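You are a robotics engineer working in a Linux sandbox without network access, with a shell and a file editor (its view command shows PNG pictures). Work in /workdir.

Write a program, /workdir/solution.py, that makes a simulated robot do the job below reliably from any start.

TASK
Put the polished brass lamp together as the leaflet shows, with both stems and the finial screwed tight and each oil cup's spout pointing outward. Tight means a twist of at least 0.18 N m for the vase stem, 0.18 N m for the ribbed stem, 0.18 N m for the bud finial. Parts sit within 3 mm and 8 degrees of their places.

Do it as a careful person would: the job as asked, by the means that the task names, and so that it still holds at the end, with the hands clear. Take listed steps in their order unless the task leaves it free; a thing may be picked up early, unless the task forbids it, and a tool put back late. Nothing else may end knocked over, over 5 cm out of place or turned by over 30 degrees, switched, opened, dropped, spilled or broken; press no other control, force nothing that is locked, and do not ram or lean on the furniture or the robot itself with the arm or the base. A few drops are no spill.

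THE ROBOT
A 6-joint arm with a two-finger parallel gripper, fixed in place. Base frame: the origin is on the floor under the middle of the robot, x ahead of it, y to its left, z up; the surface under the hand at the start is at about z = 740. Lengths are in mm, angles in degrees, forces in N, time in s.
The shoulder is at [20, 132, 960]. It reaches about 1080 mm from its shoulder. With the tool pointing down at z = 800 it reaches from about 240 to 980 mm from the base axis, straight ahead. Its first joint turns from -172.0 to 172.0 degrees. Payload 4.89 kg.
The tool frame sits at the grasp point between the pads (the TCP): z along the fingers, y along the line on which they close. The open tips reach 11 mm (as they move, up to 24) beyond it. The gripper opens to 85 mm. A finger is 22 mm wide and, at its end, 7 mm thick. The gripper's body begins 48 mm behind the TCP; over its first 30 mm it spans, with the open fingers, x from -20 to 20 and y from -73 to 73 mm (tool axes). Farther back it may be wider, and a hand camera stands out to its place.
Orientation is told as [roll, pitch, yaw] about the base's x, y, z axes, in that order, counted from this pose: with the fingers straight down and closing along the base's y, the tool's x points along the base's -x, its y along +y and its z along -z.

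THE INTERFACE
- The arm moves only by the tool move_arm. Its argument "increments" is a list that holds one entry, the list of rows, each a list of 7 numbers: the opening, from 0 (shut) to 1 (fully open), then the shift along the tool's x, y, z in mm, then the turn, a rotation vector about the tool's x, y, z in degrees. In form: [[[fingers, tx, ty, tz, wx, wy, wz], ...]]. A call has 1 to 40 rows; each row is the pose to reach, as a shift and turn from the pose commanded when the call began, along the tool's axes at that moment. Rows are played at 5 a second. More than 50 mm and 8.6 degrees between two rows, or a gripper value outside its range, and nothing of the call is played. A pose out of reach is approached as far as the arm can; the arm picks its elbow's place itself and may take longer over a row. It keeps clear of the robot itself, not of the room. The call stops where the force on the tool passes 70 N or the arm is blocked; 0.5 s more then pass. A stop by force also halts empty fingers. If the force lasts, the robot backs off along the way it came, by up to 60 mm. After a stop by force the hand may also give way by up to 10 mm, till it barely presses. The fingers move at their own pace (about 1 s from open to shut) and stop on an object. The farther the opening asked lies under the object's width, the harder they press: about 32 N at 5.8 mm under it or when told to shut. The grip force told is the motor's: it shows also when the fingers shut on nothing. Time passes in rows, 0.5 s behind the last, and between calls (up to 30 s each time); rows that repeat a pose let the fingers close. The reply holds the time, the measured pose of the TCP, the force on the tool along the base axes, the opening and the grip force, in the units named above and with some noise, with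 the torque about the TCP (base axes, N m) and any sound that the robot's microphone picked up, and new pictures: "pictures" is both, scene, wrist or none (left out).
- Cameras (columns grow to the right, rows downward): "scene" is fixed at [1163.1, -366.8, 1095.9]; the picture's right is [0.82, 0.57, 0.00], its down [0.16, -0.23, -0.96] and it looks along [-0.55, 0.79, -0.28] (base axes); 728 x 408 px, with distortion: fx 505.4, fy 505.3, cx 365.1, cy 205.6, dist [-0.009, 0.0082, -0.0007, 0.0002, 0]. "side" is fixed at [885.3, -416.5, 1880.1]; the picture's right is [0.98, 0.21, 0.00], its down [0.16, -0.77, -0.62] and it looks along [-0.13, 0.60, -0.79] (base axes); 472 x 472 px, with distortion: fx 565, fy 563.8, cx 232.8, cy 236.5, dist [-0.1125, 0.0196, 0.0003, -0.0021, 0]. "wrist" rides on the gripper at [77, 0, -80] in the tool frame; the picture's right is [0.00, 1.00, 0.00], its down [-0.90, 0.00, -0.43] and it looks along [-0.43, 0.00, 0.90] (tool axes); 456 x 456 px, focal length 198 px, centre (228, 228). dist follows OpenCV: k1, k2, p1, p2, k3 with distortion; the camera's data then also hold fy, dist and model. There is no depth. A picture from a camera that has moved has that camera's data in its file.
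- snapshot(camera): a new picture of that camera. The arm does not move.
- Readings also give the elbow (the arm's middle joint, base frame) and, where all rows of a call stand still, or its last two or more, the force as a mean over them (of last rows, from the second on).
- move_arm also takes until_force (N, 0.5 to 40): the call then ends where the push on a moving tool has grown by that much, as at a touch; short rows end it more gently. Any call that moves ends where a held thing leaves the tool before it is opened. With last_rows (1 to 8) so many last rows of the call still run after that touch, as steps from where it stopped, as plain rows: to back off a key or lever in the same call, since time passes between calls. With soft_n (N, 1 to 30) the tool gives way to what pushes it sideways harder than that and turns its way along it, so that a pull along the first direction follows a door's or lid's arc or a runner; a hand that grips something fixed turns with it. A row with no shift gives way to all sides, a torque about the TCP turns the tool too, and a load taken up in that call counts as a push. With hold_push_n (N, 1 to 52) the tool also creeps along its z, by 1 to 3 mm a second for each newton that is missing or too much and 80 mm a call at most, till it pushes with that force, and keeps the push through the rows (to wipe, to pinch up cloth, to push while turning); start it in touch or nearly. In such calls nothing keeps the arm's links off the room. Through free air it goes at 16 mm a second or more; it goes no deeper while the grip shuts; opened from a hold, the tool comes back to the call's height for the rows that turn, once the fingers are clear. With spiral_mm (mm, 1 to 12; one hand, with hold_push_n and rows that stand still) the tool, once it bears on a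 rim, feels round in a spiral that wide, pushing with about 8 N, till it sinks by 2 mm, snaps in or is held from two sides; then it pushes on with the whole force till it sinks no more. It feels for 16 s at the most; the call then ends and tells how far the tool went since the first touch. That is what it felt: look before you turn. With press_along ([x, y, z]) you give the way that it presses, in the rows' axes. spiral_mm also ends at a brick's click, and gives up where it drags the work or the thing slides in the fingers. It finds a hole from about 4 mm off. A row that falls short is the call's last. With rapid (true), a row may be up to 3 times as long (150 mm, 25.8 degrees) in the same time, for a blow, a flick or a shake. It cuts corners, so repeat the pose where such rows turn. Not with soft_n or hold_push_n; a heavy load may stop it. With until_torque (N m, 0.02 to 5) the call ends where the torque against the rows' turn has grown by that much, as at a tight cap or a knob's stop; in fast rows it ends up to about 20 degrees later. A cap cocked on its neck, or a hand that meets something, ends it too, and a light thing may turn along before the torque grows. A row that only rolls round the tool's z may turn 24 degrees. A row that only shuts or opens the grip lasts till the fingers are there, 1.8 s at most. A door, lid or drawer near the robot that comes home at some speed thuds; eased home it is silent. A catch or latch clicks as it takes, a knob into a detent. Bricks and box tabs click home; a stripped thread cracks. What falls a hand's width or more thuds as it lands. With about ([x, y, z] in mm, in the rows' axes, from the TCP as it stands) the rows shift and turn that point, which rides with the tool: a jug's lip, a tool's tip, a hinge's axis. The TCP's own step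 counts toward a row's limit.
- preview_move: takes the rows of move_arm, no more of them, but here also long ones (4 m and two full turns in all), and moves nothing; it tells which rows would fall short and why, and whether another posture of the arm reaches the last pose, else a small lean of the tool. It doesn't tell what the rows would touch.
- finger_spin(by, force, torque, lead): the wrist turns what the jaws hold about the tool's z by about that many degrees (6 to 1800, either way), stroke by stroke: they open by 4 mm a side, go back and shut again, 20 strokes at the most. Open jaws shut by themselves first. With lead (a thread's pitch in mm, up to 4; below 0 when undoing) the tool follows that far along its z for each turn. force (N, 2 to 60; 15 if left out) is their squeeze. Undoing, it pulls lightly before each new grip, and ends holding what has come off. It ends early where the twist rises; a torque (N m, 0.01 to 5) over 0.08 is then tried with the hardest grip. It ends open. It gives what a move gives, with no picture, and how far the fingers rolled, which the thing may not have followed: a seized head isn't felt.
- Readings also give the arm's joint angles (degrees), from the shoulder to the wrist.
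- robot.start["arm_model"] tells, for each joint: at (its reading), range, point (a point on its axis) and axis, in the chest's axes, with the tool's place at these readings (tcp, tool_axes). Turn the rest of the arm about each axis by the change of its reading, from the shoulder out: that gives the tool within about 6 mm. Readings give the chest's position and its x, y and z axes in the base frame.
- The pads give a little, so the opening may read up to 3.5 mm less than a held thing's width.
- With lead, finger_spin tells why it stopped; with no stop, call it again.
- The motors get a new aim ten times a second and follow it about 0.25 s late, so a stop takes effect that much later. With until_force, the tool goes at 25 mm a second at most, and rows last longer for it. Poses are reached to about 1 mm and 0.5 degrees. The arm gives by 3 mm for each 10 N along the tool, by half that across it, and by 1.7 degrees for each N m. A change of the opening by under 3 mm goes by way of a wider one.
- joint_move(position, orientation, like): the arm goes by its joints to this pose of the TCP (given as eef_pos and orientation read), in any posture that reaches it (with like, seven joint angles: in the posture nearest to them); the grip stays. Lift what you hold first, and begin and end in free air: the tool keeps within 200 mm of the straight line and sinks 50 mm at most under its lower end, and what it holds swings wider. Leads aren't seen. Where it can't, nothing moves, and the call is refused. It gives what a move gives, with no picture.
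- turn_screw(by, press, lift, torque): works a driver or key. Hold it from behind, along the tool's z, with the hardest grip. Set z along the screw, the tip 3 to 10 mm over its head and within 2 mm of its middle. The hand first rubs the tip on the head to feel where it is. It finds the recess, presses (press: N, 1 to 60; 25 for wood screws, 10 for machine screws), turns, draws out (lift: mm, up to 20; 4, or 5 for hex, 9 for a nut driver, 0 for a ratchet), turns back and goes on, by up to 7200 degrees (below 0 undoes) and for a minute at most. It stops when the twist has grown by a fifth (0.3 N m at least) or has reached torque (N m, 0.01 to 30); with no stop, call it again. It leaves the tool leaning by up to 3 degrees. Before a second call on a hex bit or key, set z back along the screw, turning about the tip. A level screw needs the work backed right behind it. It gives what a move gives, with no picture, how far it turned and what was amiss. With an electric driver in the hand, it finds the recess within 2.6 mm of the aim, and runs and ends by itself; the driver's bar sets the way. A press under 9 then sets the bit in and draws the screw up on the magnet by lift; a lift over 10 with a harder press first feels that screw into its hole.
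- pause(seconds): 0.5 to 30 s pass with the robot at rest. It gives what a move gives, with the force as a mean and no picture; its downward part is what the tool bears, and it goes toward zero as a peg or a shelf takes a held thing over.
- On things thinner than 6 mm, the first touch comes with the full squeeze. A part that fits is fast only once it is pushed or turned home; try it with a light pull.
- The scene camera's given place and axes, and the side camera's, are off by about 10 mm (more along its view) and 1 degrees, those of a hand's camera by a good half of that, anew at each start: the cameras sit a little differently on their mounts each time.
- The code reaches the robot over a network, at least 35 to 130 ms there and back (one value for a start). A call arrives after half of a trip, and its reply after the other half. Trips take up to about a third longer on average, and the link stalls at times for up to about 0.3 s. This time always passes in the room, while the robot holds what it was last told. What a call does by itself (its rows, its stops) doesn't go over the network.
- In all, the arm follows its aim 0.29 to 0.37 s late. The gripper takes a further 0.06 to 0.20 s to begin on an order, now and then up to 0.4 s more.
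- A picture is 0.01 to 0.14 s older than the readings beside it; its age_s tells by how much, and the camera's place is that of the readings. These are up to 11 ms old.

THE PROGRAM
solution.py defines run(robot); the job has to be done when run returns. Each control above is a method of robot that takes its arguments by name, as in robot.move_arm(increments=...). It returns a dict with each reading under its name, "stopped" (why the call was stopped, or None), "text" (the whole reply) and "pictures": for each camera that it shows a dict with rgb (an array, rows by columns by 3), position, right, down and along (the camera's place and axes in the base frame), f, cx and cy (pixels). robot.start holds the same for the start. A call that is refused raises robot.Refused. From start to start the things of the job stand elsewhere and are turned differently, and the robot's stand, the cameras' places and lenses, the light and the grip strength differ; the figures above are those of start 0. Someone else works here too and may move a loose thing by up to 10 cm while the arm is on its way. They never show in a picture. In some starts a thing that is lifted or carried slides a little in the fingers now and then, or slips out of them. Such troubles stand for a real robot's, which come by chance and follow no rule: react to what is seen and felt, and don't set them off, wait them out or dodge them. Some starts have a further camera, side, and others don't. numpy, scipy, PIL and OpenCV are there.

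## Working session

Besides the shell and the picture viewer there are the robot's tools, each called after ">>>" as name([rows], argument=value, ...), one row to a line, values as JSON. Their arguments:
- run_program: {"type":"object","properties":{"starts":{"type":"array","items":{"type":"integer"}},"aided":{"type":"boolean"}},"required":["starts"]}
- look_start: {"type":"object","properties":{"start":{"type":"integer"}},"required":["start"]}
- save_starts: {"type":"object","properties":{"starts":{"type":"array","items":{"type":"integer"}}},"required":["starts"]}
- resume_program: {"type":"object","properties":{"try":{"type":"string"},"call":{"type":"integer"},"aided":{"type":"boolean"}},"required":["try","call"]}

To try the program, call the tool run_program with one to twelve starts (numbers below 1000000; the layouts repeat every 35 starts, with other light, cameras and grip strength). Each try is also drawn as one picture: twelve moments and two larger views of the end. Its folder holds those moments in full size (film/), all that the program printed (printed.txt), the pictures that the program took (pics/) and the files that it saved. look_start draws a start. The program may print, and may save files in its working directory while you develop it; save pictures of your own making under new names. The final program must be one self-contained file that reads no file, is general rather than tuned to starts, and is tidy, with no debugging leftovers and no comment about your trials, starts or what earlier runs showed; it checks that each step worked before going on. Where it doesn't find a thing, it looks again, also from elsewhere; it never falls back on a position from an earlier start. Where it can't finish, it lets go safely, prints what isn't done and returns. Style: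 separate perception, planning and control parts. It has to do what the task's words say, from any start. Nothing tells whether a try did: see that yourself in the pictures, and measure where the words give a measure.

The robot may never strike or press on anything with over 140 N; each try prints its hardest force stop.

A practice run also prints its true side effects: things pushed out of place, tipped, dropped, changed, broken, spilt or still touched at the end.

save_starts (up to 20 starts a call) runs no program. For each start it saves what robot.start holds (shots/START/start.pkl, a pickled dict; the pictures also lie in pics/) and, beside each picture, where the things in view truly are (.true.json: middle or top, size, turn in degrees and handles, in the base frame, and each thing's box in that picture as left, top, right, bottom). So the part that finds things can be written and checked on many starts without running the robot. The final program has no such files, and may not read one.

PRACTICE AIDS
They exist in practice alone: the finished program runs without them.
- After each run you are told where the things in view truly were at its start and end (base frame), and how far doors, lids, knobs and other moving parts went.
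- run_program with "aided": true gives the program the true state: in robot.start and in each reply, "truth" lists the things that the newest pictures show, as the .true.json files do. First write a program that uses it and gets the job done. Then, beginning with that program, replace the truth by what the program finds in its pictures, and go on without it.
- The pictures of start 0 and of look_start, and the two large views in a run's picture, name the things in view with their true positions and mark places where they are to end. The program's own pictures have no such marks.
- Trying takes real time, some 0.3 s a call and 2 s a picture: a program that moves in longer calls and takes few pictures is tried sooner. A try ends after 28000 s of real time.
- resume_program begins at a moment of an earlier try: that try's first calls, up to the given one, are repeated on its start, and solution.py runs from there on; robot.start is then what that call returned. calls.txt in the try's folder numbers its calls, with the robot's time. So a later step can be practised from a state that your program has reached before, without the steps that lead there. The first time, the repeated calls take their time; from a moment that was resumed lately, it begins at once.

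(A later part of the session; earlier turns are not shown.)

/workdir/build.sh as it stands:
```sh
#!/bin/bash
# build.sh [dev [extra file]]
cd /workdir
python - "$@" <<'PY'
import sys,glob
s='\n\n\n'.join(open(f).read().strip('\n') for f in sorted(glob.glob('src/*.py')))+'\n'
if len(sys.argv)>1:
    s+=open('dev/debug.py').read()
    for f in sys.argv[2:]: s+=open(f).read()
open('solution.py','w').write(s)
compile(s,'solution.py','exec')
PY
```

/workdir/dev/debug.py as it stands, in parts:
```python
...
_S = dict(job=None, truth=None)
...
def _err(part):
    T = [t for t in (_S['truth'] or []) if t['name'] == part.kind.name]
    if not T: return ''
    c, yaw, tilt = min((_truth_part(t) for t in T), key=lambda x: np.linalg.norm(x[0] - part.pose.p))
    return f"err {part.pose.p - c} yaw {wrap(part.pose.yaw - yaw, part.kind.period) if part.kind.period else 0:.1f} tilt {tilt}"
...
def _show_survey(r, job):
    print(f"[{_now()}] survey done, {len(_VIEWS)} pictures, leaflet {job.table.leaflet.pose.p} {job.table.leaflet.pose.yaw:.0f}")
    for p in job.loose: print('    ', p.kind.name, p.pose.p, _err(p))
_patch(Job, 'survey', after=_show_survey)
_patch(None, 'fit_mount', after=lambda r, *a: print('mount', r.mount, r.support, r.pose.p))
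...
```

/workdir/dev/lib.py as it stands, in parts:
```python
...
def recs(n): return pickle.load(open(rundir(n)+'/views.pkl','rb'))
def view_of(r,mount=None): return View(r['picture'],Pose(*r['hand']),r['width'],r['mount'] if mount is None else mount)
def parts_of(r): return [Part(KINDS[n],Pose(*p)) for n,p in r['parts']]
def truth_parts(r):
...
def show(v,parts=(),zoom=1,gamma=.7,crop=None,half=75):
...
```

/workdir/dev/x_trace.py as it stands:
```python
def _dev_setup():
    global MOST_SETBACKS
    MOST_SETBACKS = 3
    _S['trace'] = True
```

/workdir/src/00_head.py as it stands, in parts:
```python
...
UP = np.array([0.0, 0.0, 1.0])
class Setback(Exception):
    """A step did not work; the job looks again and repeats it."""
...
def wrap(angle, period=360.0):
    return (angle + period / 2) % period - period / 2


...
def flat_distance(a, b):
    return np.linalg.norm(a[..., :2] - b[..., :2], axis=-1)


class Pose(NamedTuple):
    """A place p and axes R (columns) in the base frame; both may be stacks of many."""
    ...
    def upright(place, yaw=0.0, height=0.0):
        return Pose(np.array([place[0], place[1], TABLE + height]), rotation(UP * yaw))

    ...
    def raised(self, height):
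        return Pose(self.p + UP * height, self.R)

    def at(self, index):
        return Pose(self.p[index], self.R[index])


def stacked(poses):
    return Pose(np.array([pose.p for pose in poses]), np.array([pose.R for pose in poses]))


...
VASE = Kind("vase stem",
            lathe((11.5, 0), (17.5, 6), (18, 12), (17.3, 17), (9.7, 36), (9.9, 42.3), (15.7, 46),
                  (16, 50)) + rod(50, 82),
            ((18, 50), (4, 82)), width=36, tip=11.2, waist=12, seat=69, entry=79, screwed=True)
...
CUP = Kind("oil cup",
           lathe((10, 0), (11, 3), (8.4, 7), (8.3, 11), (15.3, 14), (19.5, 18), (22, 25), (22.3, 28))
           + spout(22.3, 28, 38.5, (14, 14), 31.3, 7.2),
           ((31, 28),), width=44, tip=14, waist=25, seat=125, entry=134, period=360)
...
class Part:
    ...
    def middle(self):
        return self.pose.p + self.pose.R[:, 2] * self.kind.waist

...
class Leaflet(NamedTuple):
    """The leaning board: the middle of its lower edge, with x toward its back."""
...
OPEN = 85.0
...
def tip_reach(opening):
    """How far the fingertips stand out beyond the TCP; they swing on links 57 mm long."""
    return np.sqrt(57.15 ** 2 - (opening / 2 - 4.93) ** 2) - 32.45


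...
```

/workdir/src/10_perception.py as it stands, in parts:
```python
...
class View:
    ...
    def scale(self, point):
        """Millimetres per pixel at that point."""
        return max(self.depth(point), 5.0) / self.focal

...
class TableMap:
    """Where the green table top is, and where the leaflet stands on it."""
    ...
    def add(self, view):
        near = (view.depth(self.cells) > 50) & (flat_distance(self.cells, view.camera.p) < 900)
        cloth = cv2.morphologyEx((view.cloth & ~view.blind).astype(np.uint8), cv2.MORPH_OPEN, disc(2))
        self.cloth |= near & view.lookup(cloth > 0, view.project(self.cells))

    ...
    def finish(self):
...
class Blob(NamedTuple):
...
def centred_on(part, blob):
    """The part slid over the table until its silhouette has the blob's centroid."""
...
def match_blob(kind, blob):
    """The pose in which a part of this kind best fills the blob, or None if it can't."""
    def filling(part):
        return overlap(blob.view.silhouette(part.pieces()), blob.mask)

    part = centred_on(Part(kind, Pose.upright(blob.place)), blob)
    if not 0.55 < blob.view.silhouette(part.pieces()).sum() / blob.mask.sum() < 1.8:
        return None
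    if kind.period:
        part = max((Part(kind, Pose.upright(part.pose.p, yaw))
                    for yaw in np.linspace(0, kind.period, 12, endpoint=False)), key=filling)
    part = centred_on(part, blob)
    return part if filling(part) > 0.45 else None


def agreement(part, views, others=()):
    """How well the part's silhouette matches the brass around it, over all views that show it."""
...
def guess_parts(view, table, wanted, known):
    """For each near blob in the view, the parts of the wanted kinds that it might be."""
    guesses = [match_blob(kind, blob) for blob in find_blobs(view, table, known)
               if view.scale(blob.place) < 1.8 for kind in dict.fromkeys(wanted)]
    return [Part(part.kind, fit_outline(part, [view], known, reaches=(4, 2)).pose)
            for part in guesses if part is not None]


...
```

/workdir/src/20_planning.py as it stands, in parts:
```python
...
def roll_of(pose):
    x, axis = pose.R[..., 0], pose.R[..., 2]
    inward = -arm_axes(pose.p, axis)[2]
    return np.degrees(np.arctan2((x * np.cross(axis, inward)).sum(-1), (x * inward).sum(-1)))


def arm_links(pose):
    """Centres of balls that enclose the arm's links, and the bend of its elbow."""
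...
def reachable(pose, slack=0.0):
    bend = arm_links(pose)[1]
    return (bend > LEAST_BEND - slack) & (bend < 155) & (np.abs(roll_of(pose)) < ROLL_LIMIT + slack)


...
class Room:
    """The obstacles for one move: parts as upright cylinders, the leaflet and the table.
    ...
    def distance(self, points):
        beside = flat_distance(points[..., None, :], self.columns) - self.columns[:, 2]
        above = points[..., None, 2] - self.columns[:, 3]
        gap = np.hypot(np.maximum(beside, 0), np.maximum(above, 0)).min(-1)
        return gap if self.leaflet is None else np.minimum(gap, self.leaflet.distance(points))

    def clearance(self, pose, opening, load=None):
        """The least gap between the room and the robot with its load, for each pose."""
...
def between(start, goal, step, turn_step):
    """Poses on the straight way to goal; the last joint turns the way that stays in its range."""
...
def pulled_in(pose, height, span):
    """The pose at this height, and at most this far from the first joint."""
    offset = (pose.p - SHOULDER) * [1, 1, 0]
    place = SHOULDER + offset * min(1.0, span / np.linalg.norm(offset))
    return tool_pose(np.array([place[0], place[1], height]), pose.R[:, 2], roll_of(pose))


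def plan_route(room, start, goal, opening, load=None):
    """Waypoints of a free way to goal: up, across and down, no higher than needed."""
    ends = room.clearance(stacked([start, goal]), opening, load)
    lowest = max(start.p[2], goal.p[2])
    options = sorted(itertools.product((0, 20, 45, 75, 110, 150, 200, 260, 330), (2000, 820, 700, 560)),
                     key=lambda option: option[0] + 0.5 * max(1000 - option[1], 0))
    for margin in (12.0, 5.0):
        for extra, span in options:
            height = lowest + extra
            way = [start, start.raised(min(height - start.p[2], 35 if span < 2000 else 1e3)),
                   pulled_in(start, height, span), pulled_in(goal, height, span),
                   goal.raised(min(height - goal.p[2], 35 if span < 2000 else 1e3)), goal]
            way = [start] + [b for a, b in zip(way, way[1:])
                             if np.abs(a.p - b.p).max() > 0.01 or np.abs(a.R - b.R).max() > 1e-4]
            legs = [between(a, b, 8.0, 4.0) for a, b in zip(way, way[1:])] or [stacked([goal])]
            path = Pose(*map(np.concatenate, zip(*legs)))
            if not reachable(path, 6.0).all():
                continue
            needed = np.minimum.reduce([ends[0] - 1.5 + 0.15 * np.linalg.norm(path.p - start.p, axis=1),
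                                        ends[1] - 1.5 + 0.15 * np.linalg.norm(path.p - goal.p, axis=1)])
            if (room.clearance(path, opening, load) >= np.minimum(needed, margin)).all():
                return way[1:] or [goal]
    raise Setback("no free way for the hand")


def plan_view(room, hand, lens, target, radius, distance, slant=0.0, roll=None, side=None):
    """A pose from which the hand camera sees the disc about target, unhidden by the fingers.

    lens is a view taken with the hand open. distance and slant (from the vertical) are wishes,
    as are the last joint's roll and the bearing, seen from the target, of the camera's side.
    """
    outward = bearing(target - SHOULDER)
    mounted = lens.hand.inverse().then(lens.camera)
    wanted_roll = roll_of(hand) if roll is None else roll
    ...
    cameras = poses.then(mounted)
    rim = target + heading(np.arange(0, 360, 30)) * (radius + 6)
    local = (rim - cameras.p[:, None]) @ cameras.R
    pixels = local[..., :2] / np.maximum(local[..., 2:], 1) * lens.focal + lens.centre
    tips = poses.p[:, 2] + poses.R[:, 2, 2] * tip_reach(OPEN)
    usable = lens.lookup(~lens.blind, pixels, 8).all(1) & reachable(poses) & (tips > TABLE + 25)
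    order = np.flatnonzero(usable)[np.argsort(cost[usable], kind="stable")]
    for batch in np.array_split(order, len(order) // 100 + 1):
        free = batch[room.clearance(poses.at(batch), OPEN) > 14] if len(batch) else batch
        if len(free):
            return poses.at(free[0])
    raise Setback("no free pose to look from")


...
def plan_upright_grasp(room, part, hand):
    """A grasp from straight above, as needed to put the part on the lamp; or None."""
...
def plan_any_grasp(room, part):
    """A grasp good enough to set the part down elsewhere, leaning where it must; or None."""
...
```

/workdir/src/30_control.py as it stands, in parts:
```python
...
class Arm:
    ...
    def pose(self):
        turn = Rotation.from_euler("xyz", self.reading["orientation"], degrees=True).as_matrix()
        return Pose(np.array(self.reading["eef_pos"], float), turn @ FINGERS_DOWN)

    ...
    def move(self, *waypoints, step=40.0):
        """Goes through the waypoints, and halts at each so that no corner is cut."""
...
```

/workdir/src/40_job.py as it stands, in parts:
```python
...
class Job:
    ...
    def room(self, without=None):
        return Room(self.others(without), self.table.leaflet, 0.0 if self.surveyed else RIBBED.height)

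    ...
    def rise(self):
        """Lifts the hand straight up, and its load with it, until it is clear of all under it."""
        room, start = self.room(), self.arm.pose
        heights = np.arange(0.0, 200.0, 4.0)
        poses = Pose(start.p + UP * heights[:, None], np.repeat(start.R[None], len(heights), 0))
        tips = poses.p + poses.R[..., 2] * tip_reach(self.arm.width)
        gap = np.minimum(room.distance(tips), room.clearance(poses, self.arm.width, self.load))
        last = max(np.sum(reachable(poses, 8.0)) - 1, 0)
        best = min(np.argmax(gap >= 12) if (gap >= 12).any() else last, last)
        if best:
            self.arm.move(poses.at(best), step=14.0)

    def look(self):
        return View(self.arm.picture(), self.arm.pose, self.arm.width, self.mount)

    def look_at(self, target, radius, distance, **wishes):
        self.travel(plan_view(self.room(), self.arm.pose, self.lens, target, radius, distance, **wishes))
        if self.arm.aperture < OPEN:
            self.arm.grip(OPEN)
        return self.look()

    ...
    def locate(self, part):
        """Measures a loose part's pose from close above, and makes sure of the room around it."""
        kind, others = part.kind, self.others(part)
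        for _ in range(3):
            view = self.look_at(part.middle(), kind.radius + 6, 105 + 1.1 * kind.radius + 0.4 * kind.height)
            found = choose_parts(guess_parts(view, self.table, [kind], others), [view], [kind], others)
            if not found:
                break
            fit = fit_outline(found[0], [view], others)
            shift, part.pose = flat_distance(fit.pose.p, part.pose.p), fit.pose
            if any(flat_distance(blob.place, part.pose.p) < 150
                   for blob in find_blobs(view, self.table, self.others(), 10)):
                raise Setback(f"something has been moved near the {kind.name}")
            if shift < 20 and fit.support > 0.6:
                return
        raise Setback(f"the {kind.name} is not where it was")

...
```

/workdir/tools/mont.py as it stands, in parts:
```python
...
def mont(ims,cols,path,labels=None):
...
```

>>> run_program(starts=[0], aided=true)

```text
start 0: the program ran to its end; ended at 148 s after 68 calls; force stops 0; side effects: none; picture: runs/011_start0/film.png
truly, at the start (base frame, mm): lamp foot middle [693.0, 515.0, 779.0], turned -37.0 degrees; drip plate middle [486.0, 378.0, 751.0], turned -39.0 degrees; large bead middle [357.0, 483.0, 747.0], turned 135.0 degrees; five-armed ring middle [593.0, 689.0, 751.0], turned 130.0 degrees; oil cup middle [730.0, 311.0, 754.0], turned -155.0 degrees; oil cup middle [1020.0, 155.0, 754.0], turned -33.0 degrees; oil cup middle [894.0, 91.0, 754.0], turned -30.0 degrees; oil cup middle [622.0, 188.0, 754.0], turned -152.0 degrees; oil cup middle [618.0, 312.0, 754.0], turned 20.0 degrees; lipped bowl middle [893.0, 506.0, 752.0], turned -49.0 degrees; small bead middle [775.0, 230.0, 746.0], turned 118.0 degrees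; vase stem middle [516.0, 791.0, 781.0], turned 56.0 degrees; ribbed stem middle [442.0, 733.0, 785.0], turned 121.0 degrees; bud finial middle [677.0, 252.0, 761.0], turned -149.0 degrees
truly, at the end (base frame, mm): lamp foot middle [693.0, 515.0, 779.0], turned -37.0 degrees; drip plate middle [486.0, 378.0, 751.0], turned -39.0 degrees; large bead middle [357.0, 483.0, 747.0], turned 135.0 degrees; five-armed ring middle [593.0, 689.0, 751.0], turned 130.0 degrees; oil cup middle [730.0, 311.0, 754.0], turned -155.0 degrees; oil cup middle [1020.0, 155.0, 754.0], turned -33.0 degrees; oil cup middle [894.0, 91.0, 754.0], turned -30.0 degrees; oil cup middle [622.0, 188.0, 754.0], turned -152.0 degrees; oil cup middle [618.0, 312.0, 754.0], turned 20.0 degrees; lipped bowl middle [893.0, 506.0, 752.0], turned -49.0 degrees; small bead middle [775.0, 230.0, 746.0], turned 118.0 degrees; vase stem middle [516.0, 791.0, 781.0], turned 56.0 degrees; ribbed stem middle [442.0, 733.0, 785.0], turned 121.0 degrees; bud finial middle [677.0, 252.0, 761.0], turned -149.0 degrees
 0
     drip plate [485.87 379.05 740.  ] err [-0.13  1.05  0.  ] yaw 0.0 tilt 0
     lipped bowl [892.75 506.89 740.  ] err [-0.25  0.89  0.  ] yaw 0.6 tilt 0
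     large bead [357.14 484.32 740.  ] err [0.14 1.32 0.  ] yaw 0.0 tilt 0
     oil cup [731.91 308.07 740.  ] err [0.01 1.15 0.  ] yaw -1.0 tilt 0
     vase stem [515.21 792.37 740.  ] err [-0.79  1.37  0.  ] yaw 0.0 tilt 0
     oil cup [616.35 317.46 740.  ] err [-0.11  1.23  0.  ] yaw 1.1 tilt 0
     small bead [775.63 231.27 740.  ] err [0.63 1.27 0.  ] yaw 0.0 tilt 0
     five-armed ring [587.25 686.65 740.  ] err [-0.93  1.7   0.  ] yaw -0.0 tilt 0
     bud finial [676.76 253.53 740.  ] err [-0.24  1.53  0.  ] yaw 0.0 tilt 0
     ribbed stem [441.13 733.92 740.  ] err [-0.87  0.92  0.  ] yaw 0.0 tilt 0
     oil cup [893.94  93.81 740.  ] err [-2.31 -1.08  0.  ] yaw 150.6 tilt 0
     oil cup [622.4 187.4 740. ] err [-1.71  3.38  0.  ] yaw -147.0 tilt 0
     oil cup [1021.78  160.3   740.  ] err [-0.67  1.52  0.  ] yaw 179.0 tilt 0
[93.7] located lamp foot [693.28 515.37 740.  ] support 1.00/564 err [0.28 0.37 0.  ] yaw 0.0 tilt 0
Looking again: the oil cup is not where it was
[133.2] survey done, 30 pictures, leaflet [853.27 626.78 740.  ] 46
     drip plate [485.87 379.05 740.  ] err [-0.13  1.05  0.  ] yaw 0.0 tilt 0
     lipped bowl [892.75 506.89 740.  ] err [-0.25  0.89  0.  ] yaw 0.6 tilt 0
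     large bead [357.14 484.32 740.  ] err [0.14 1.32 0.  ] yaw 0.0 tilt 0
     oil cup [731.91 308.07 740.  ] err [0.01 1.15 0.  ] yaw -1.0 tilt 0
     vase stem [515.21 792.37 740.  ] err [-0.79  1.37  0.  ] yaw 0.0 tilt 0
     oil cup [616.35 317.46 740.  ] err [-0.11  1.23  0.  ] yaw 1.1 tilt 0
     small bead [775.63 231.27 740.  ] err [0.63 1.27 0.  ] yaw 0.0 tilt 0
     five-armed ring [587.25 686.65 740.  ] err [-0.93  1.7   0.  ] yaw -0.0 tilt 0
     bud finial [676.76 253.53 740.  ] err [-0.24  1.53  0.  ] yaw 0.0 tilt 0
     ribbed stem [441.13 733.92 740.  ] err [-0.87  0.92  0.  ] yaw 0.0 tilt 0
     oil cup [893.94  93.81 740.  ] err [-2.31 -1.08  0.  ] yaw 150.6 tilt 0
     oil cup [622.4 187.4 740. ] err [-1.71  3.38  0.  ] yaw -147.0 tilt 0
     oil cup [1021.82  159.68  740.  ] err [-0.63  0.9   0.  ] yaw 150.7 tilt 0
Looking again: the oil cup is not where it was
Looking again: no free way for the hand
Not done: drip plate, large bead, vase stem, five-armed ring, ribbed stem, oil cup, oil cup, oil cup, oil cup, oil cup, lipped bowl, small bead, bud finial
cpu 31 sim 147.7 setbacks 3
```

```bash
cd /workdir && cat > tmp/t.py <<'EOF'
exec(open('/workdir/dev/lib.py').read())
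R=recs(11); m=R[-1]['mount']
ims=[]
for r in R:
    if 'locate' in r['stage']:
        v=view_of(r); ims.append(show(v,truth_parts(r))); ims.append((v.brass*255).astype(np.uint8))
mont(ims,4,'tmp/a.png')
EOF
python tmp/t.py
```

```text
(no output)
```

View /workdir/tmp/a.png

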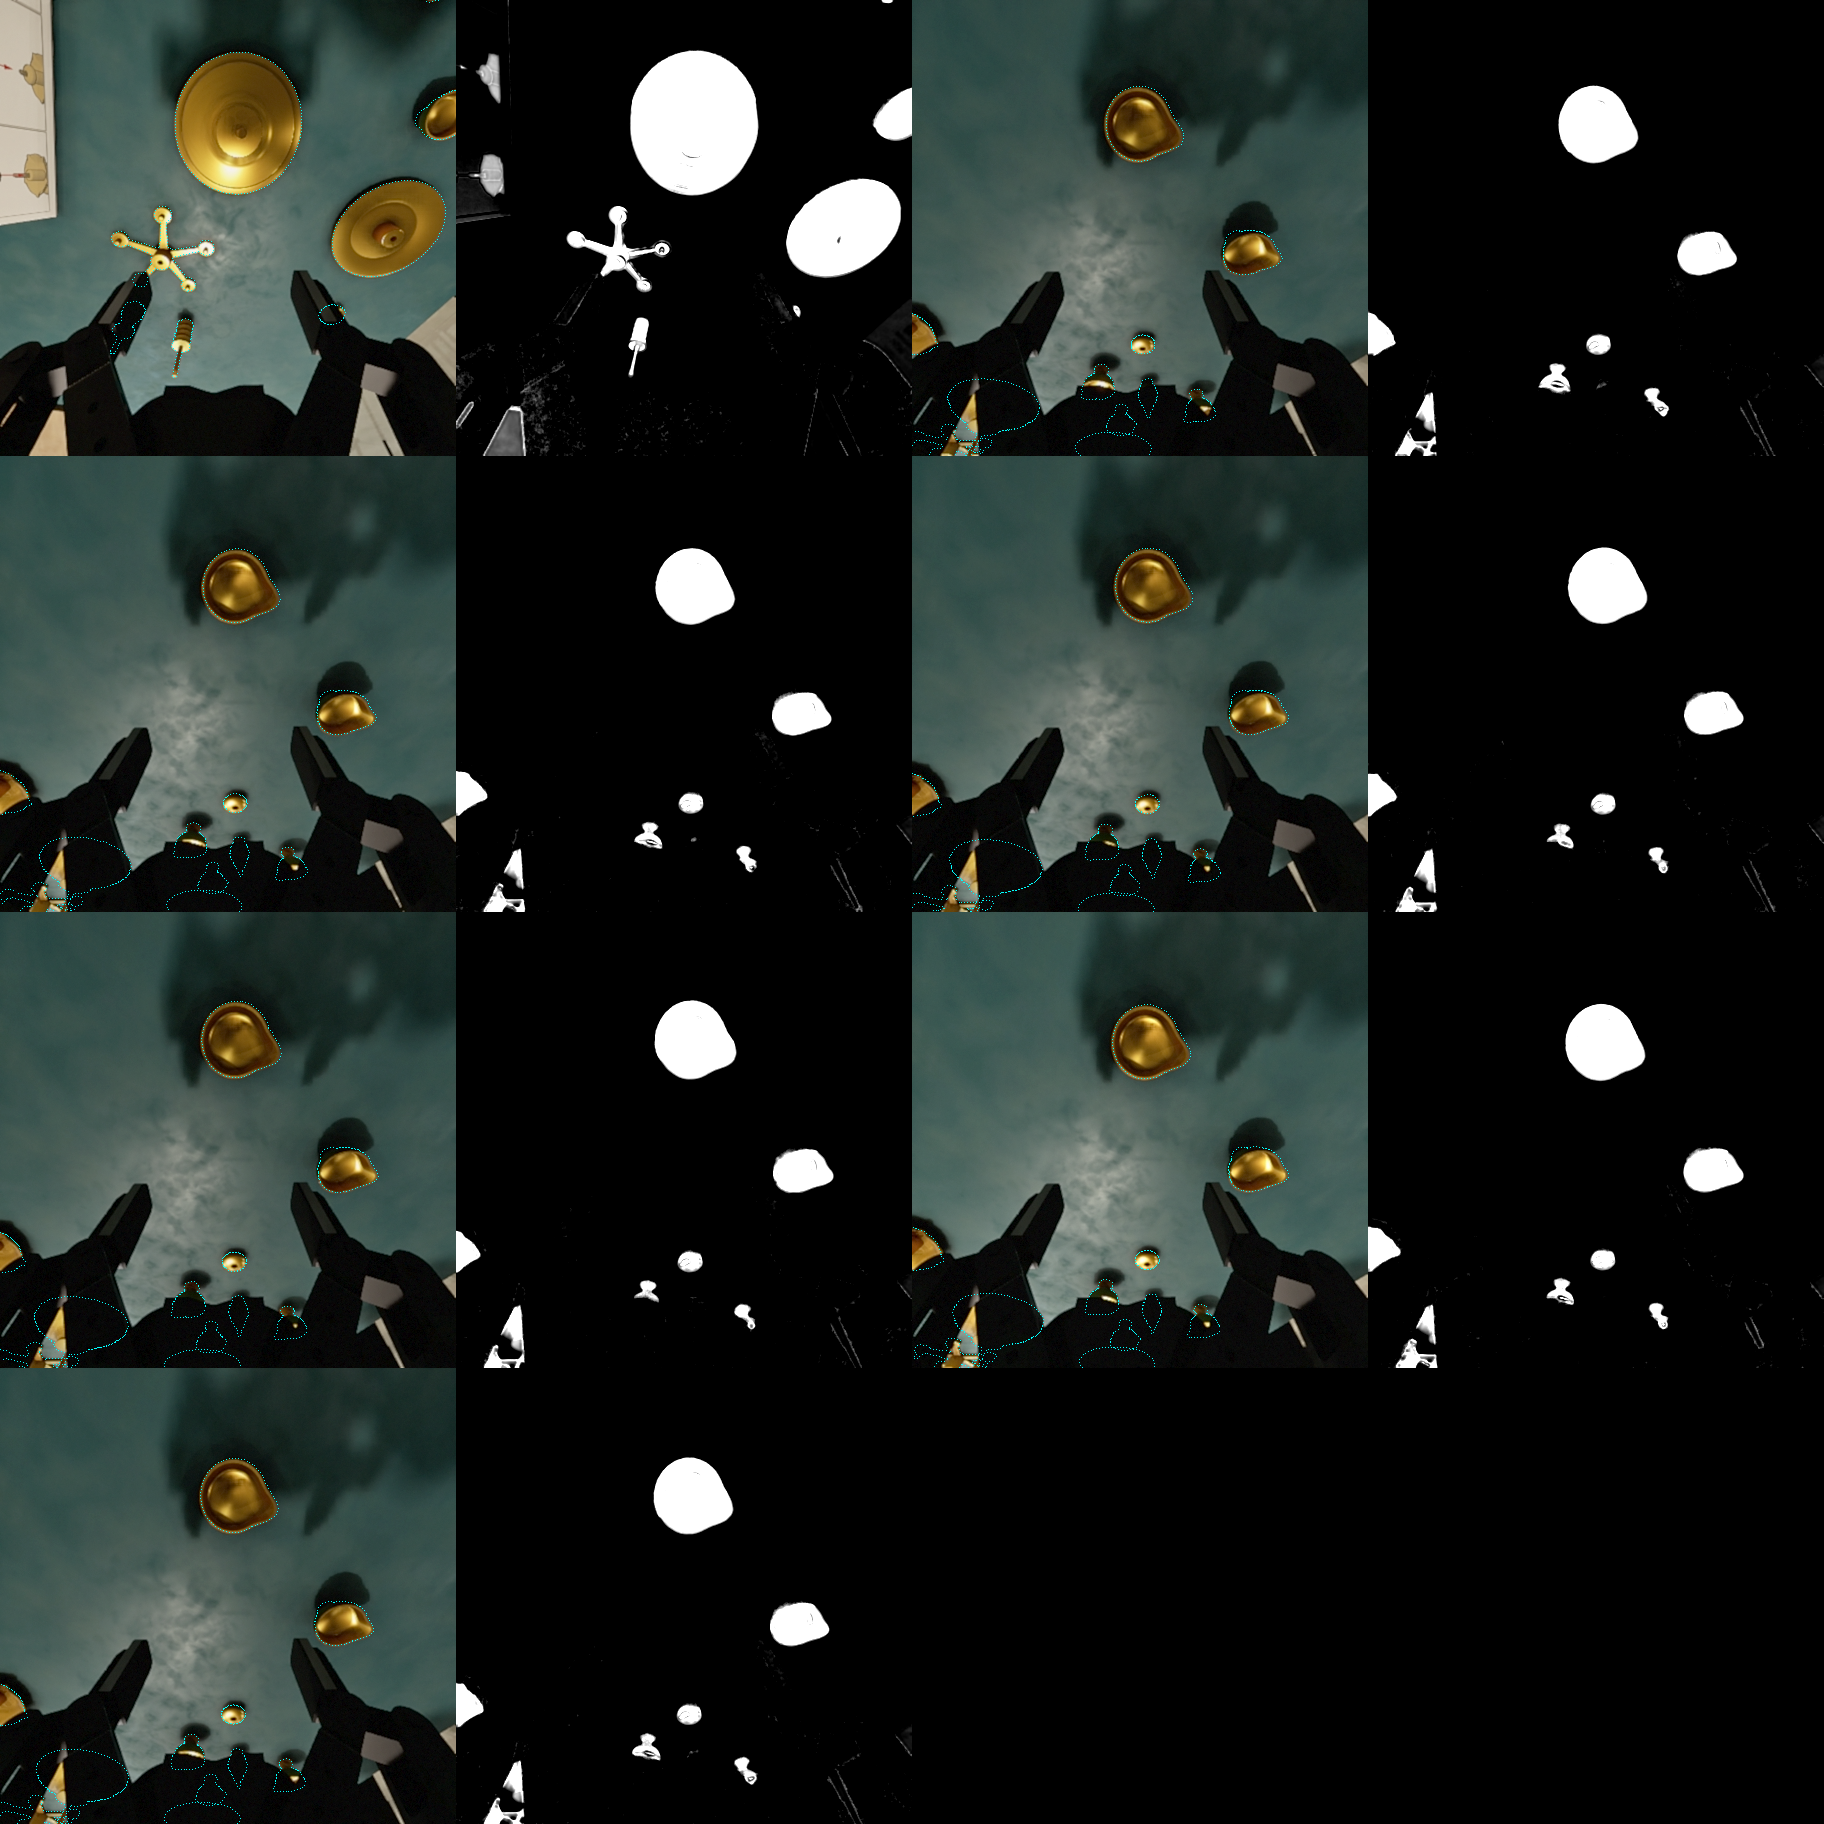

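```bash
cd /workdir && python - <<'EOF'
p='/workdir/src/10_perception.py'
s=open(p).read()
old=s[s.index("    if kind.period:\n        part = max("):s.index("    return part if filling(part) > 0.45 else None")]
s=s.replace(old,'''    yaws = np.linspace(0, kind.period, 12 if kind.period else 1, endpoint=False)
    part = max((centred_on(Part(kind, Pose.upright(part.pose.p, yaw)), blob) for yaw in yaws), key=filling)
''')
open(p,'w').write(s)
p='/workdir/src/20_planning.py'
s=open(p).read()
s=s.replace('''        gap = np.hypot(np.maximum(beside, 0), np.maximum(above, 0)).min(-1)
''','''        gap = (np.hypot(np.maximum(beside, 0), np.maximum(above, 0))
               + np.minimum(np.maximum(beside, above), 0)).min(-1)
''')
old=s[s.index("def plan_route("):s.index("def plan_view(")]
s=s.replace(old,'''def straight_up(pose, height):
    """The poses over this one, 4 mm apart, as far as that height and the arm's reach allow."""
    heights = np.linspace(0, height, int(height / 4) + 2)
    poses = Pose(pose.p + UP * heights[:, None], np.repeat(pose.R[None], len(heights), 0))
    return poses.at(slice(max(np.cumprod(reachable(poses, 4.0)).sum(), 1)))


def plan_route(room, start, goal, opening, load=None):
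    """Waypoints of a free way to goal: up, across and down, no higher than needed."""
    ends = room.clearance(stacked([start, goal]), opening, load)
    lowest = max(start.p[2], goal.p[2])
    options = sorted(itertools.product((0, 20, 45, 75, 110, 150, 200, 260, 330), (2000, 820, 700, 560)),
                     key=lambda option: option[0] + 0.5 * max(1000 - option[1], 0))
    for margin in (12.0, 5.0):
        for extra, span in options:
            height = lowest + extra
            way = [start, straight_up(start, height - start.p[2]).at(-1), pulled_in(start, height, span),
                   pulled_in(goal, height, span), straight_up(goal, height - goal.p[2]).at(-1), goal]
            way = [start] + [b for a, b in zip(way, way[1:])
                             if np.abs(a.p - b.p).max() > 0.01 or np.abs(a.R - b.R).max() > 1e-4]
            legs = [between(a, b, 8.0, 4.0) for a, b in zip(way, way[1:])] or [stacked([goal])]
            path = Pose(*map(np.concatenate, zip(*legs)))
            if not reachable(path, 7.0).all():
                continue
            needed = np.minimum.reduce([ends[0] - 1.5 + 0.15 * np.linalg.norm(path.p - start.p, axis=1),
                                        ends[1] - 1.5 + 0.15 * np.linalg.norm(path.p - goal.p, axis=1)])
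            if (room.clearance(path, opening, load) >= np.minimum(needed, margin)).all():
                return way[1:] or [goal]
    raise Setback("no free way for the hand")


''')
open(p,'w').write(s)
p='/workdir/src/40_job.py'
s=open(p).read()
old=s[s.index("        room, start = self.room(), self.arm.pose\n"):s.index("    def look(self)")]
s=s.replace(old,'''        room, poses = self.room(), straight_up(self.arm.pose, 200.0)
        tips = poses.p + poses.R[..., 2] * tip_reach(self.arm.width)
        clear = np.minimum(room.distance(tips), room.clearance(poses, self.arm.width, self.load)) >= 12
        if not clear[0]:
            self.arm.move(poses.at(np.argmax(clear) if clear.any() else -1), step=14.0)

''')
open(p,'w').write(s)
EOF
cat > tmp/t.py <<'EOF'
exec(open('/workdir/dev/lib.py').read())
import time
R=recs(11); m=R[-1]['mount']
V=[view_of(r,m) for r in R]
T=TableMap()
for v in V[:7]: T.add(v)
T.finish()
for r,v in zip(R,V):
    if 'sweep' in r['stage']: continue
    t=time.time()
    g=guess_parts(v,T,[CUP],[]); tp=[p for p in truth_parts(r) if p.kind is CUP]
    for p in g:
        q=min(tp,key=lambda q:flat_distance(q.pose.p,p.pose.p))
        if flat_distance(q.pose.p,p.pose.p)<20: print(r['stage'][-3:-1],q.pose.p,p.pose.p-q.pose.p,round(wrap(p.pose.yaw-q.pose.yaw),1),round(agreement(p,[v]),2),round(v.scale(p.pose.p),2),round(time.time()-t,2))
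EOF
python tmp/t.py
```

```text
['calibrate', 'look_at'] [616.46 316.23 740.  ] [-0.12  0.9   0.  ] -0.1 0.92 1.27 0.24
['calibrate', 'look_at'] [731.9  306.92 740.  ] [-0.02  0.95  0.  ] 5.2 0.95 1.27 0.24
['calibrate', 'look_at'] [616.46 316.23 740.  ] [0.49 0.38 0.  ] 2.1 0.92 1.77 0.25
['calibrate', 'look_at'] [624.11 184.03 740.  ] [1.11 1.62 0.  ] 1.1 0.87 1.24 0.21
['calibrate', 'look_at'] [624.11 184.03 740.  ] [1.21 0.08 0.  ] -3.1 0.0 1.09 0.32
['calibrate', 'look_at'] [616.46 316.23 740.  ] [0.9  1.27 0.  ] -0.3 0.92 1.2 0.32
['calibrate', 'look_at'] [616.46 316.23 740.  ] [-0.02  1.09  0.  ] -0.3 0.96 0.84 0.21
['survey', 'look_at'] [624.11 184.03 740.  ] [0.15 1.49 0.  ] 0.2 0.92 0.88 0.24
['survey', 'look_at'] [731.9  306.92 740.  ] [0.01 1.15 0.  ] -1.0 0.97 0.89 0.25
['survey', 'look_at'] [616.46 316.23 740.  ] [-0.11  1.23  0.  ] 1.1 0.91 1.09 0.25
['survey', 'look_at'] [624.11 184.03 740.  ] [-0.78  1.06  0.  ] 3.0 0.91 1.18 0.23
['survey', 'look_at'] [731.9  306.92 740.  ] [-0.52  1.96  0.  ] 151.1 0.91 1.25 0.24
['survey', 'look_at'] [616.46 316.23 740.  ] [0.22 2.12 0.  ] 14.4 0.79 1.42 0.24
['survey', 'look_at'] [896.25  94.9  740.  ] [-0.2   1.68  0.  ] 0.6 0.95 1.05 0.2
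['survey', 'look_at'] [1022.45  158.77  740.  ] [-0.77  1.57  0.  ] -140.6 0.0 1.05 0.2
['survey', 'look_at'] [731.9  306.92 740.  ] [-0.76  0.88  0.  ] -168.5 0.89 1.61 0.2
['survey', 'look_at'] [731.9  306.92 740.  ] [-0.99  0.25  0.  ] -1.2 0.93 1.08 0.24
['survey', 'look_at'] [616.46 316.23 740.  ] [-1.69  0.47  0.  ] 1.4 0.9 1.3 0.24
['locate', 'look_at'] [616.46 316.23 740.  ] [-0.86 -1.33  0.  ] 40.7 0.93 1.14 0.13
['locate', 'look_at'] [1022.45  158.77  740.  ] [-0.45  1.24  0.  ] 0.1 0.95 0.8 0.16
['locate', 'look_at'] [896.25  94.9  740.  ] [-1.97  0.64  0.  ] 3.5 0.92 1.02 0.16
['locate', 'look_at'] [1022.45  158.77  740.  ] [-0.5   1.02  0.  ] 0.2 0.95 0.8 0.16
['locate', 'look_at'] [896.25  94.9  740.  ] [-1.8   0.97  0.  ] 2.9 0.93 1.03 0.16
['locate', 'look_at'] [1022.45  158.77  740.  ] [-0.42  1.11  0.  ] 0.1 0.95 0.8 0.16
['locate', 'look_at'] [896.25  94.9  740.  ] [-1.09  1.52  0.  ] 1.8 0.92 1.02 0.16
['locate', 'look_at'] [1022.45  158.77  740.  ] [-0.34  0.94  0.  ] 0.2 0.95 0.78 0.15
['locate', 'look_at'] [896.25  94.9  740.  ] [-1.52  0.84  0.  ] 2.5 0.92 1.01 0.16
['locate', 'look_at'] [1022.45  158.77  740.  ] [-0.42  1.01  0.  ] 0.0 0.95 0.8 0.16
['locate', 'look_at'] [896.25  94.9  740.  ] [-1.41  1.04  0.  ] 2.5 0.93 1.02 0.16
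['locate', 'look_at'] [1022.45  158.77  740.  ] [-0.45  0.84  0.  ] 0.2 0.95 0.8 0.16
['locate', 'look_at'] [896.25  94.9  740.  ] [-1.8   0.49  0.  ] 2.7 0.92 1.03 0.16
```

```bash
cd /workdir && ./build.sh dev dev/x_trace.py
```

```text
(no output)
```

>>> run_program(starts=[0], aided=true)

```text
start 0: the program ran to its end; ended at 305 s after 130 calls; force stops 0; side effects: none; picture: runs/012_start0/film.png
truly, at the start (base frame, mm): lamp foot middle [693.0, 515.0, 779.0], turned -37.0 degrees; drip plate middle [486.0, 378.0, 751.0], turned -39.0 degrees; large bead middle [357.0, 483.0, 747.0], turned 135.0 degrees; five-armed ring middle [593.0, 689.0, 751.0], turned 130.0 degrees; oil cup middle [730.0, 311.0, 754.0], turned -155.0 degrees; oil cup middle [1020.0, 155.0, 754.0], turned -33.0 degrees; oil cup middle [894.0, 91.0, 754.0], turned -30.0 degrees; oil cup middle [622.0, 188.0, 754.0], turned -152.0 degrees; oil cup middle [618.0, 312.0, 754.0], turned 20.0 degrees; lipped bowl middle [893.0, 506.0, 752.0], turned -49.0 degrees; small bead middle [775.0, 230.0, 746.0], turned 118.0 degrees; vase stem middle [516.0, 791.0, 781.0], turned 56.0 degrees; ribbed stem middle [442.0, 733.0, 785.0], turned 121.0 degrees; bud finial middle [677.0, 252.0, 761.0], turned -149.0 degrees
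truly, at the end (base frame, mm): lamp foot middle [693.0, 515.0, 779.0], turned -37.0 degrees; drip plate middle [486.0, 378.0, 751.0], turned -39.0 degrees; large bead middle [357.0, 483.0, 747.0], turned 135.0 degrees; five-armed ring middle [593.0, 689.0, 751.0], turned 130.0 degrees; oil cup middle [730.0, 311.0, 754.0], turned -155.0 degrees; oil cup middle [880.0, 216.0, 754.0], turned -27.0 degrees; oil cup middle [894.0, 91.0, 754.0], turned -30.0 degrees; oil cup middle [622.0, 188.0, 754.0], turned -152.0 degrees; oil cup middle [618.0, 312.0, 754.0], turned 20.0 degrees; lipped bowl middle [841.0, 319.0, 752.0], turned -72.0 degrees; small bead middle [775.0, 230.0, 746.0], turned 118.0 degrees; vase stem middle [516.0, 791.0, 781.0], turned 56.0 degrees; ribbed stem middle [442.0, 733.0, 785.0], turned 121.0 degrees; bud finial middle [677.0, 252.0, 761.0], turned -149.0 degrees
ve_arm [823.2, 507.6, 794.6] w 0.0 F [0.1, -0.3, 0.3] stopped in row 3: the held thing left the tool; the commanded pose is now the measured one
      [212.5] held w 0.0 z 19.3 err [-1.71  0.5  19.29] yaw -2.6 tilt 0
Looking again: stopped in row 3: the held thing left the tool; the commanded pose is now the measured one
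[256.7] survey done, 43 pictures, leaflet [851.9  628.64 740.  ] 46
     drip plate [485.1  378.44 740.  ] err [-0.9   0.44  0.  ] yaw 0.0 tilt 0
     large bead [356.9  484.16 740.  ] err [-0.1   1.16  0.  ] yaw 0.0 tilt 0
     oil cup [731.93 307.74 740.  ] err [0.02 0.82 0.  ] yaw -1.0 tilt 0
     oil cup [895.96  96.42 740.  ] err [-0.29  1.52  0.  ] yaw 0.7 tilt 0
     vase stem [515.37 792.21 740.  ] err [-0.63  1.21  0.  ] yaw 0.0 tilt 0
     oil cup [616.32 317.37 740.  ] err [-0.14  1.14  0.  ] yaw 1.4 tilt 0
     small bead [775.66 231.   740.  ] err [0.66 1.   0.  ] yaw 0.0 tilt 0
     oil cup [624.03 185.41 740.  ] err [-0.08  1.38  0.  ] yaw 0.1 tilt 0
     bud finial [677.08 253.42 740.  ] err [0.08 1.42 0.  ] yaw 0.0 tilt 0
     ribbed stem [441.17 733.69 740.  ] err [-0.83  0.69  0.  ] yaw 0.0 tilt 0
     five-armed ring [587.43 685.14 740.  ] err [-0.75  0.19  0.  ] yaw 0.1 tilt 0
     oil cup [882.04 220.21 740.  ] err [-0.   0.2  0. ] yaw -0.4 tilt 0
     lipped bowl [830.05 507.86 740.  ] err [-0.95  0.86  0.  ] yaw -0.3 tilt 0
[261.6] located lipped bowl [830.69 508.28 740.  ] support 0.84/314 err [-0.31  1.28  0.  ] yaw -0.3 tilt 0
[281.4]   grip w 21.6 tilt 20 gap 36.3 roll -154 hover support 0.97/201 [-0.19  0.16  0.  ]
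      [283.0] held w 21.6 z 11.4 err [0.03 0.25 0.39] yaw -0.2 tilt 0
      [286.1] held w 21.6 z 18.4 err [0.19 0.61 0.38] yaw 0.2 tilt 0
      [290.0] move_arm [835.3, 319.9, 774.6] w 21.6 F [-0.4, -0.1, 0.6] stopped in row 14: the force on the tool changed by as much as was asked; the commanded pose now lies on the row's line, as far along as the tool got
      [290.0] held w 21.6 z 0.0 err [ 0.48 -0.41  0.02] yaw 0.7 tilt 0
      [291.6] held w 35.3 z 0.0 err [ 0.48 -0.51  0.02] yaw 0.7 tilt 0
[293.1]   set down [841.48 318.59 740.  ] err [ 0.48 -0.41  0.  ] yaw 0.7 tilt 0
[302.2] located vase stem [515.79 791.08 740.  ] support 0.99/130 err [-0.21  0.08  0.  ] yaw 0.0 tilt 0
Looking again: no free way for the hand
Not done: drip plate, large bead, vase stem, five-armed ring, ribbed stem, oil cup, oil cup, oil cup, oil cup, oil cup, lipped bowl, small bead, bud finial
cpu 42 sim 304.5 setbacks 3
```

```bash
cd /workdir; cut -c1-260 runs/012_start0/printed.txt
```

```text
mount [ 5.07 -1.89 -4.53  0.08 -0.22  0.65] 0.9992902767920511 [485.25 378.96 740.  ]
[91.9] survey done, 20 pictures, leaflet [851.9  628.64 740.  ] 46
     lamp foot [692.98 515.61 740.  ] err [-0.02  0.61  0.  ] yaw 0.0 tilt 0
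     drip plate [485.1  378.44 740.  ] err [-0.9   0.44  0.  ] yaw 0.0 tilt 0
     large bead [356.9  484.16 740.  ] err [-0.1   1.16  0.  ] yaw 0.0 tilt 0
     lipped bowl [893.16 506.18 740.  ] err [0.16 0.18 0.  ] yaw 0.4 tilt 0
     oil cup [1022.18  160.02  740.  ] err [-0.27  1.25  0.  ] yaw 0.1 tilt 0
     oil cup [731.93 307.74 740.  ] err [0.02 0.82 0.  ] yaw -1.0 tilt 0
     oil cup [895.96  96.42 740.  ] err [-0.29  1.52  0.  ] yaw 0.7 tilt 0
     vase stem [515.37 792.21 740.  ] err [-0.63  1.21  0.  ] yaw 0.0 tilt 0
     oil cup [616.32 317.37 740.  ] err [-0.14  1.14  0.  ] yaw 1.4 tilt 0
     small bead [775.66 231.   740.  ] err [0.66 1.   0.  ] yaw 0.0 tilt 0
     oil cup [624.03 185.41 740.  ] err [-0.08  1.38  0.  ] yaw 0.1 tilt 0
     bud finial [677.08 253.42 740.  ] err [0.08 1.42 0.  ] yaw 0.0 tilt 0
     ribbed stem [441.17 733.69 740.  ] err [-0.83  0.69  0.  ] yaw 0.0 tilt 0
     five-armed ring [587.43 685.14 740.  ] err [-0.75  0.19  0.  ] yaw 0.1 tilt 0
[100.0] located lamp foot [693.34 515.63 740.  ] support 1.00/562 err [0.34 0.63 0.  ] yaw 0.0 tilt 0
[107.0] located oil cup [1021.99  159.79  740.  ] support 1.00/160 err [-0.46  1.01  0.  ] yaw 0.0 tilt 0
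[125.9]   grip w 43.8 tilt 20 gap 43.6 roll 157 hover support 0.93/176 [ 0.27 -0.38  0.  ]
      [127.5] held w 43.8 z 11.7 err [-0.46 -0.27 -0.3 ] yaw 0.0 tilt 0
      [130.4] held w 43.8 z 20.1 err [-0.55 -0.5   0.07] yaw -0.4 tilt 0
      [134.1] held w 43.8 z -0.2 err [-0.    0.2  -0.18] yaw -0.4 tilt 0
      [135.7] held w 57.6 z -1.1 err [-0.15  0.13 -1.08] yaw -0.4 tilt 0
[137.2]   set down [882.04 220.21 740.  ] err [-0.   0.2  0. ] yaw -0.4 tilt 0
[142.7] located lipped bowl [892.67 507.27 740.  ] support 0.81/314 err [-0.33  1.27  0.  ] yaw 0.3 tilt 0
Looking again: the lipped bowl is not under the hand
[195.2] survey done, 33 pictures, leaflet [851.9  628.64 740.  ] 46
     drip plate [485.1  378.44 740.  ] err [-0.9   0.44  0.  ] yaw 0.0 tilt 0
     large bead [356.9  484.16 740.  ] err [-0.1   1.16  0.  ] yaw 0.0 tilt 0
     oil cup [731.93 307.74 740.  ] err [0.02 0.82 0.  ] yaw -1.0 tilt 0
     oil cup [895.96  96.42 740.  ] err [-0.29  1.52  0.  ] yaw 0.7 tilt 0
     vase stem [515.37 792.21 740.  ] err [-0.63  1.21  0.  ] yaw 0.0 tilt 0
     oil cup [616.32 317.37 740.  ] err [-0.14  1.14  0.  ] yaw 1.4 tilt 0
     small bead [775.66 231.   740.  ] err [0.66 1.   0.  ] yaw 0.0 tilt 0
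     oil cup [624.03 185.41 740.  ] err [-0.08  1.38  0.  ] yaw 0.1 tilt 0
     bud finial [677.08 253.42 740.  ] err [0.08 1.42 0.  ] yaw 0.0 tilt 0
     ribbed stem [441.17 733.69 740.  ] err [-0.83  0.69  0.  ] yaw 0.0 tilt 0
     five-armed ring [587.43 685.14 740.  ] err [-0.75  0.19  0.  ] yaw 0.1 tilt 0
     oil cup [882.04 220.21 740.  ] err [-0.   0.2  0. ] yaw -0.4 tilt 0
     lipped bowl [828.58 506.05 740.  ] err [-0.42  0.05  0.  ] yaw 0.9 tilt 0
[198.9] located lipped bowl [828.75 506.4  740.  ] support 0.93/320 err [-0.25  0.4   0.  ] yaw 0.5 tilt 0
[209.7]   grip w 21.7 tilt 20 gap 36.3 roll -154 hover support 0.99/200 [0.09 0.24 0.  ]
      [211.3] held w 20.8 z 11.4 err [ 0.55  0.06 11.4 ] yaw 3.4 tilt 0
      [212.5] move_arm [823.2, 507.6, 794.6] w 0.0 F [0.1, -0.3, 0.3] stopped in row 3: the held thing left the tool; the commanded pose is now the measured one
      [212.5] held w 0.0 z 19.3 err [-1.71  0.5  19.29] yaw -2.6 tilt 0
Looking again: stopped in row 3: the held thing left the tool; the commanded pose is now the measured one
[256.7] survey done, 43 pictures, leaflet [851.9  628.64 740.  ] 46
     drip plate [485.1  378.44 740.  ] err [-0.9   0.44  0.  ] yaw 0.0 tilt 0
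     large bead [356.9  484.16 740.  ] err [-0.1   1.16  0.  ] yaw 0.0 tilt 0
     oil cup [731.93 307.74 740.  ] err [0.02 0.82 0.  ] yaw -1.0 tilt 0
     oil cup [895.96  96.42 740.  ] err [-0.29  1.52  0.  ] yaw 0.7 tilt 0
     vase stem [515.37 792.21 740.  ] err [-0.63  1.21  0.  ] yaw 0.0 tilt 0
     oil cup [616.32 317.37 740.  ] err [-0.14  1.14  0.  ] yaw 1.4 tilt 0
     small bead [775.66 231.   740.  ] err [0.66 1.   0.  ] yaw 0.0 tilt 0
     oil cup [624.03 185.41 740.  ] err [-0.08  1.38  0.  ] yaw 0.1 tilt 0
     bud finial [677.08 253.42 740.  ] err [0.08 1.42 0.  ] yaw 0.0 tilt 0
     ribbed stem [441.17 733.69 740.  ] err [-0.83  0.69  0.  ] yaw 0.0 tilt 0
     five-armed ring [587.43 685.14 740.  ] err [-0.75  0.19  0.  ] yaw 0.1 tilt 0
     oil cup [882.04 220.21 740.  ] err [-0.   0.2  0. ] yaw -0.4 tilt 0
     lipped bowl [830.05 507.86 740.  ] err [-0.95  0.86  0.  ] yaw -0.3 tilt 0
[261.6] located lipped bowl [830.69 508.28 740.  ] support 0.84/314 err [-0.31  1.28  0.  ] yaw -0.3 tilt 0
[281.4]   grip w 21.6 tilt 20 gap 36.3 roll -154 hover support 0.97/201 [-0.19  0.16  0.  ]
      [283.0] held w 21.6 z 11.4 err [0.03 0.25 0.39] yaw -0.2 tilt 0
      [286.1] held w 21.6 z 18.4 err [0.19 0.61 0.38] yaw 0.2 tilt 0
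      [290.0] move_arm [835.3, 319.9, 774.6] w 21.6 F [-0.4, -0.1, 0.6] stopped in row 14: the force on the tool changed by as much as was asked; the commanded pose now lies on the row's line, as far along as the tool got
      [290.0] held w 21.6 z 0.0 err [ 0.48 -0.41  0.02] yaw 0.7 tilt 0
      [291.6] held w 35.3 z 0.0 err [ 0.48 -0.51  0.02] yaw 0.7 tilt 0
[293.1]   set down [841.48 318.59 740.  ] err [ 0.48 -0.41  0.  ] yaw 0.7 tilt 0
[302.2] located vase stem [515.79 791.08 740.  ] support 0.99/130 err [-0.21  0.08  0.  ] yaw 0.0 tilt 0
Looking again: no free way for the hand
Not done: drip plate, large bead, vase stem, five-armed ring, ribbed stem, oil cup, oil cup, oil cup, oil cup, oil cup, lipped bowl, small bead, bud finial
cpu 42 sim 304.5 setbacks 3
```

```bash
cd /workdir && cat > tmp/t.py <<'EOF'
exec(open('/workdir/dev/lib.py').read())
R=recs(12); r=R[-1]; P=parts_of(r); L=Leaflet(Pose.upright(np.array([851.9,628.6]),46))
vase=[p for p in P if p.kind is VASE][0]; hand=Pose(*r['hand'])
room=Room([p for p in P if p is not vase],L)
print(plan_upright_grasp(room,vase,hand))
g=plan_any_grasp(room,vase); print(g,180-g.pose.tilt,roll_of(g.pose),arm_links(g.pose)[1],arm_links(g.pose.raised(g.lift))[1])
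print(hand,roll_of(hand),arm_links(hand)[1])
room=Room(P,L)
print(room.clearance(stacked([hand,g.pose.raised(g.lift)]),49))
leg=between(hand,g.pose.raised(g.lift),8,4); print(arm_links(leg)[1],room.clearance(leg,49))
EOF
python tmp/t.py
```

```text
None
Grasp(pose=Pose(p=array([518.05, 785.23, 768.37]), R=array([[-0.3 ,  0.93, -0.2 ],
       [ 0.77,  0.36,  0.52],
       [ 0.56,  0.  , -0.83]])), lift=84.8, gap=np.float64(13.237236475774885)) 34.0 116.17336944669671 55.412263128045076 54.459697806688254
Pose(p=array([444.1, 757.5, 824.1]), R=array([[ 0.83,  0.56,  0.  ],
       [ 0.56, -0.83, -0.  ],
       [ 0.  ,  0.  , -1.  ]])) -159.71133479800113 47.92916823241791
[ 4.4  23.34]
[48.09 48.25 48.41 48.58 48.74 48.9  49.06 49.21 49.37 49.53 49.68 49.84 49.99 50.15 50.3  50.45 50.59 50.74 50.89 51.03 51.17 51.31 51.45 51.58 51.72 51.85 51.98 52.1  52.23 52.35 52.47 52.59 52.7
 52.81 52.92 53.03 53.13 53.23 53.32 53.42 53.51 53.59 53.68 53.76 53.83 53.91 53.98 54.04 54.1  54.16 54.22 54.27 54.31 54.36 54.4  54.43 54.46 54.49 54.51 54.53 54.55 54.56 54.56 54.56 54.56 54.56
 54.55 54.53 54.51 54.49 54.46] [ 3.68  2.84  1.79  0.66 -0.53 -1.78 -3.05 -4.29 -5.34 -5.92 -6.12 -5.37 -4.02 -2.62 -2.17 -1.64 -1.52 -1.33 -0.88 -0.2   0.74  1.97  3.47  5.22  7.17  9.29 11.36  9.98  8.93  8.26  7.97  8.05  8.45
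  9.12 10.   11.03 12.15 13.33 14.53 15.73 16.9  18.04 19.12 20.15 21.11 22.   22.81 23.55 24.21 24.8  23.88 22.78 21.83 21.03 20.38 19.89 19.53 19.31 19.21 19.22 19.34 19.55 19.84 20.2  20.6  21.04
 21.51 21.98 22.45 22.91 23.34]
```

```bash
cd /workdir && python - <<'EOF'
p='/workdir/src/20_planning.py'
s=open(p).read()
s=s.replace('''            needed = np.minimum.reduce([ends[0] - 1.5 + 0.15 * np.linalg.norm(path.p - start.p, axis=1),
                                        ends[1] - 1.5 + 0.15 * np.linalg.norm(path.p - goal.p, axis=1)])
''','''            needed = np.minimum(ends[0] + 0.15 * flat_distance(path.p, start.p),
                                ends[1] + 0.15 * flat_distance(path.p, goal.p)) - 1.0
''')
s=s.replace('''        free = batch[room.clearance(poses.at(batch), OPEN) > 14] if len(batch) else batch
        if len(free):
            return poses.at(free[0])
''','''        for opening in (OPEN, 30.0):
            batch = batch[room.clearance(poses.at(batch), opening) > 12] if len(batch) else batch
        if len(batch):
            return poses.at(batch[0])
''')
open(p,'w').write(s)
p='/workdir/src/40_job.py'
s=open(p).read()
s=s.replace('''self.look_at(part.middle(), kind.radius + 6, 105 + 1.1 * kind.radius + 0.4 * kind.height)''','''self.look_at(part.pose.p + UP * kind.height / 2, kind.radius + 6,
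                                105 + 1.1 * kind.radius + 0.3 * kind.height)''')
open(p,'w').write(s)
p='/workdir/dev/debug.py'
s=open(p).read()
s=s.replace("    for p in job.loose: print('    ', p.kind.name, p.pose.p, _err(p))","    for p in job.loose:\n        if id(p) not in _S.setdefault('seen', {}): _S['seen'][id(p)] = p; print('    ', p.kind.name, p.pose.p, _err(p))")
open(p,'w').write(s)
EOF
sed -i 's/MOST_SETBACKS = 3/MOST_SETBACKS = 6/' dev/x_trace.py; ./build.sh dev dev/x_trace.py
```

```text
(no output)
```

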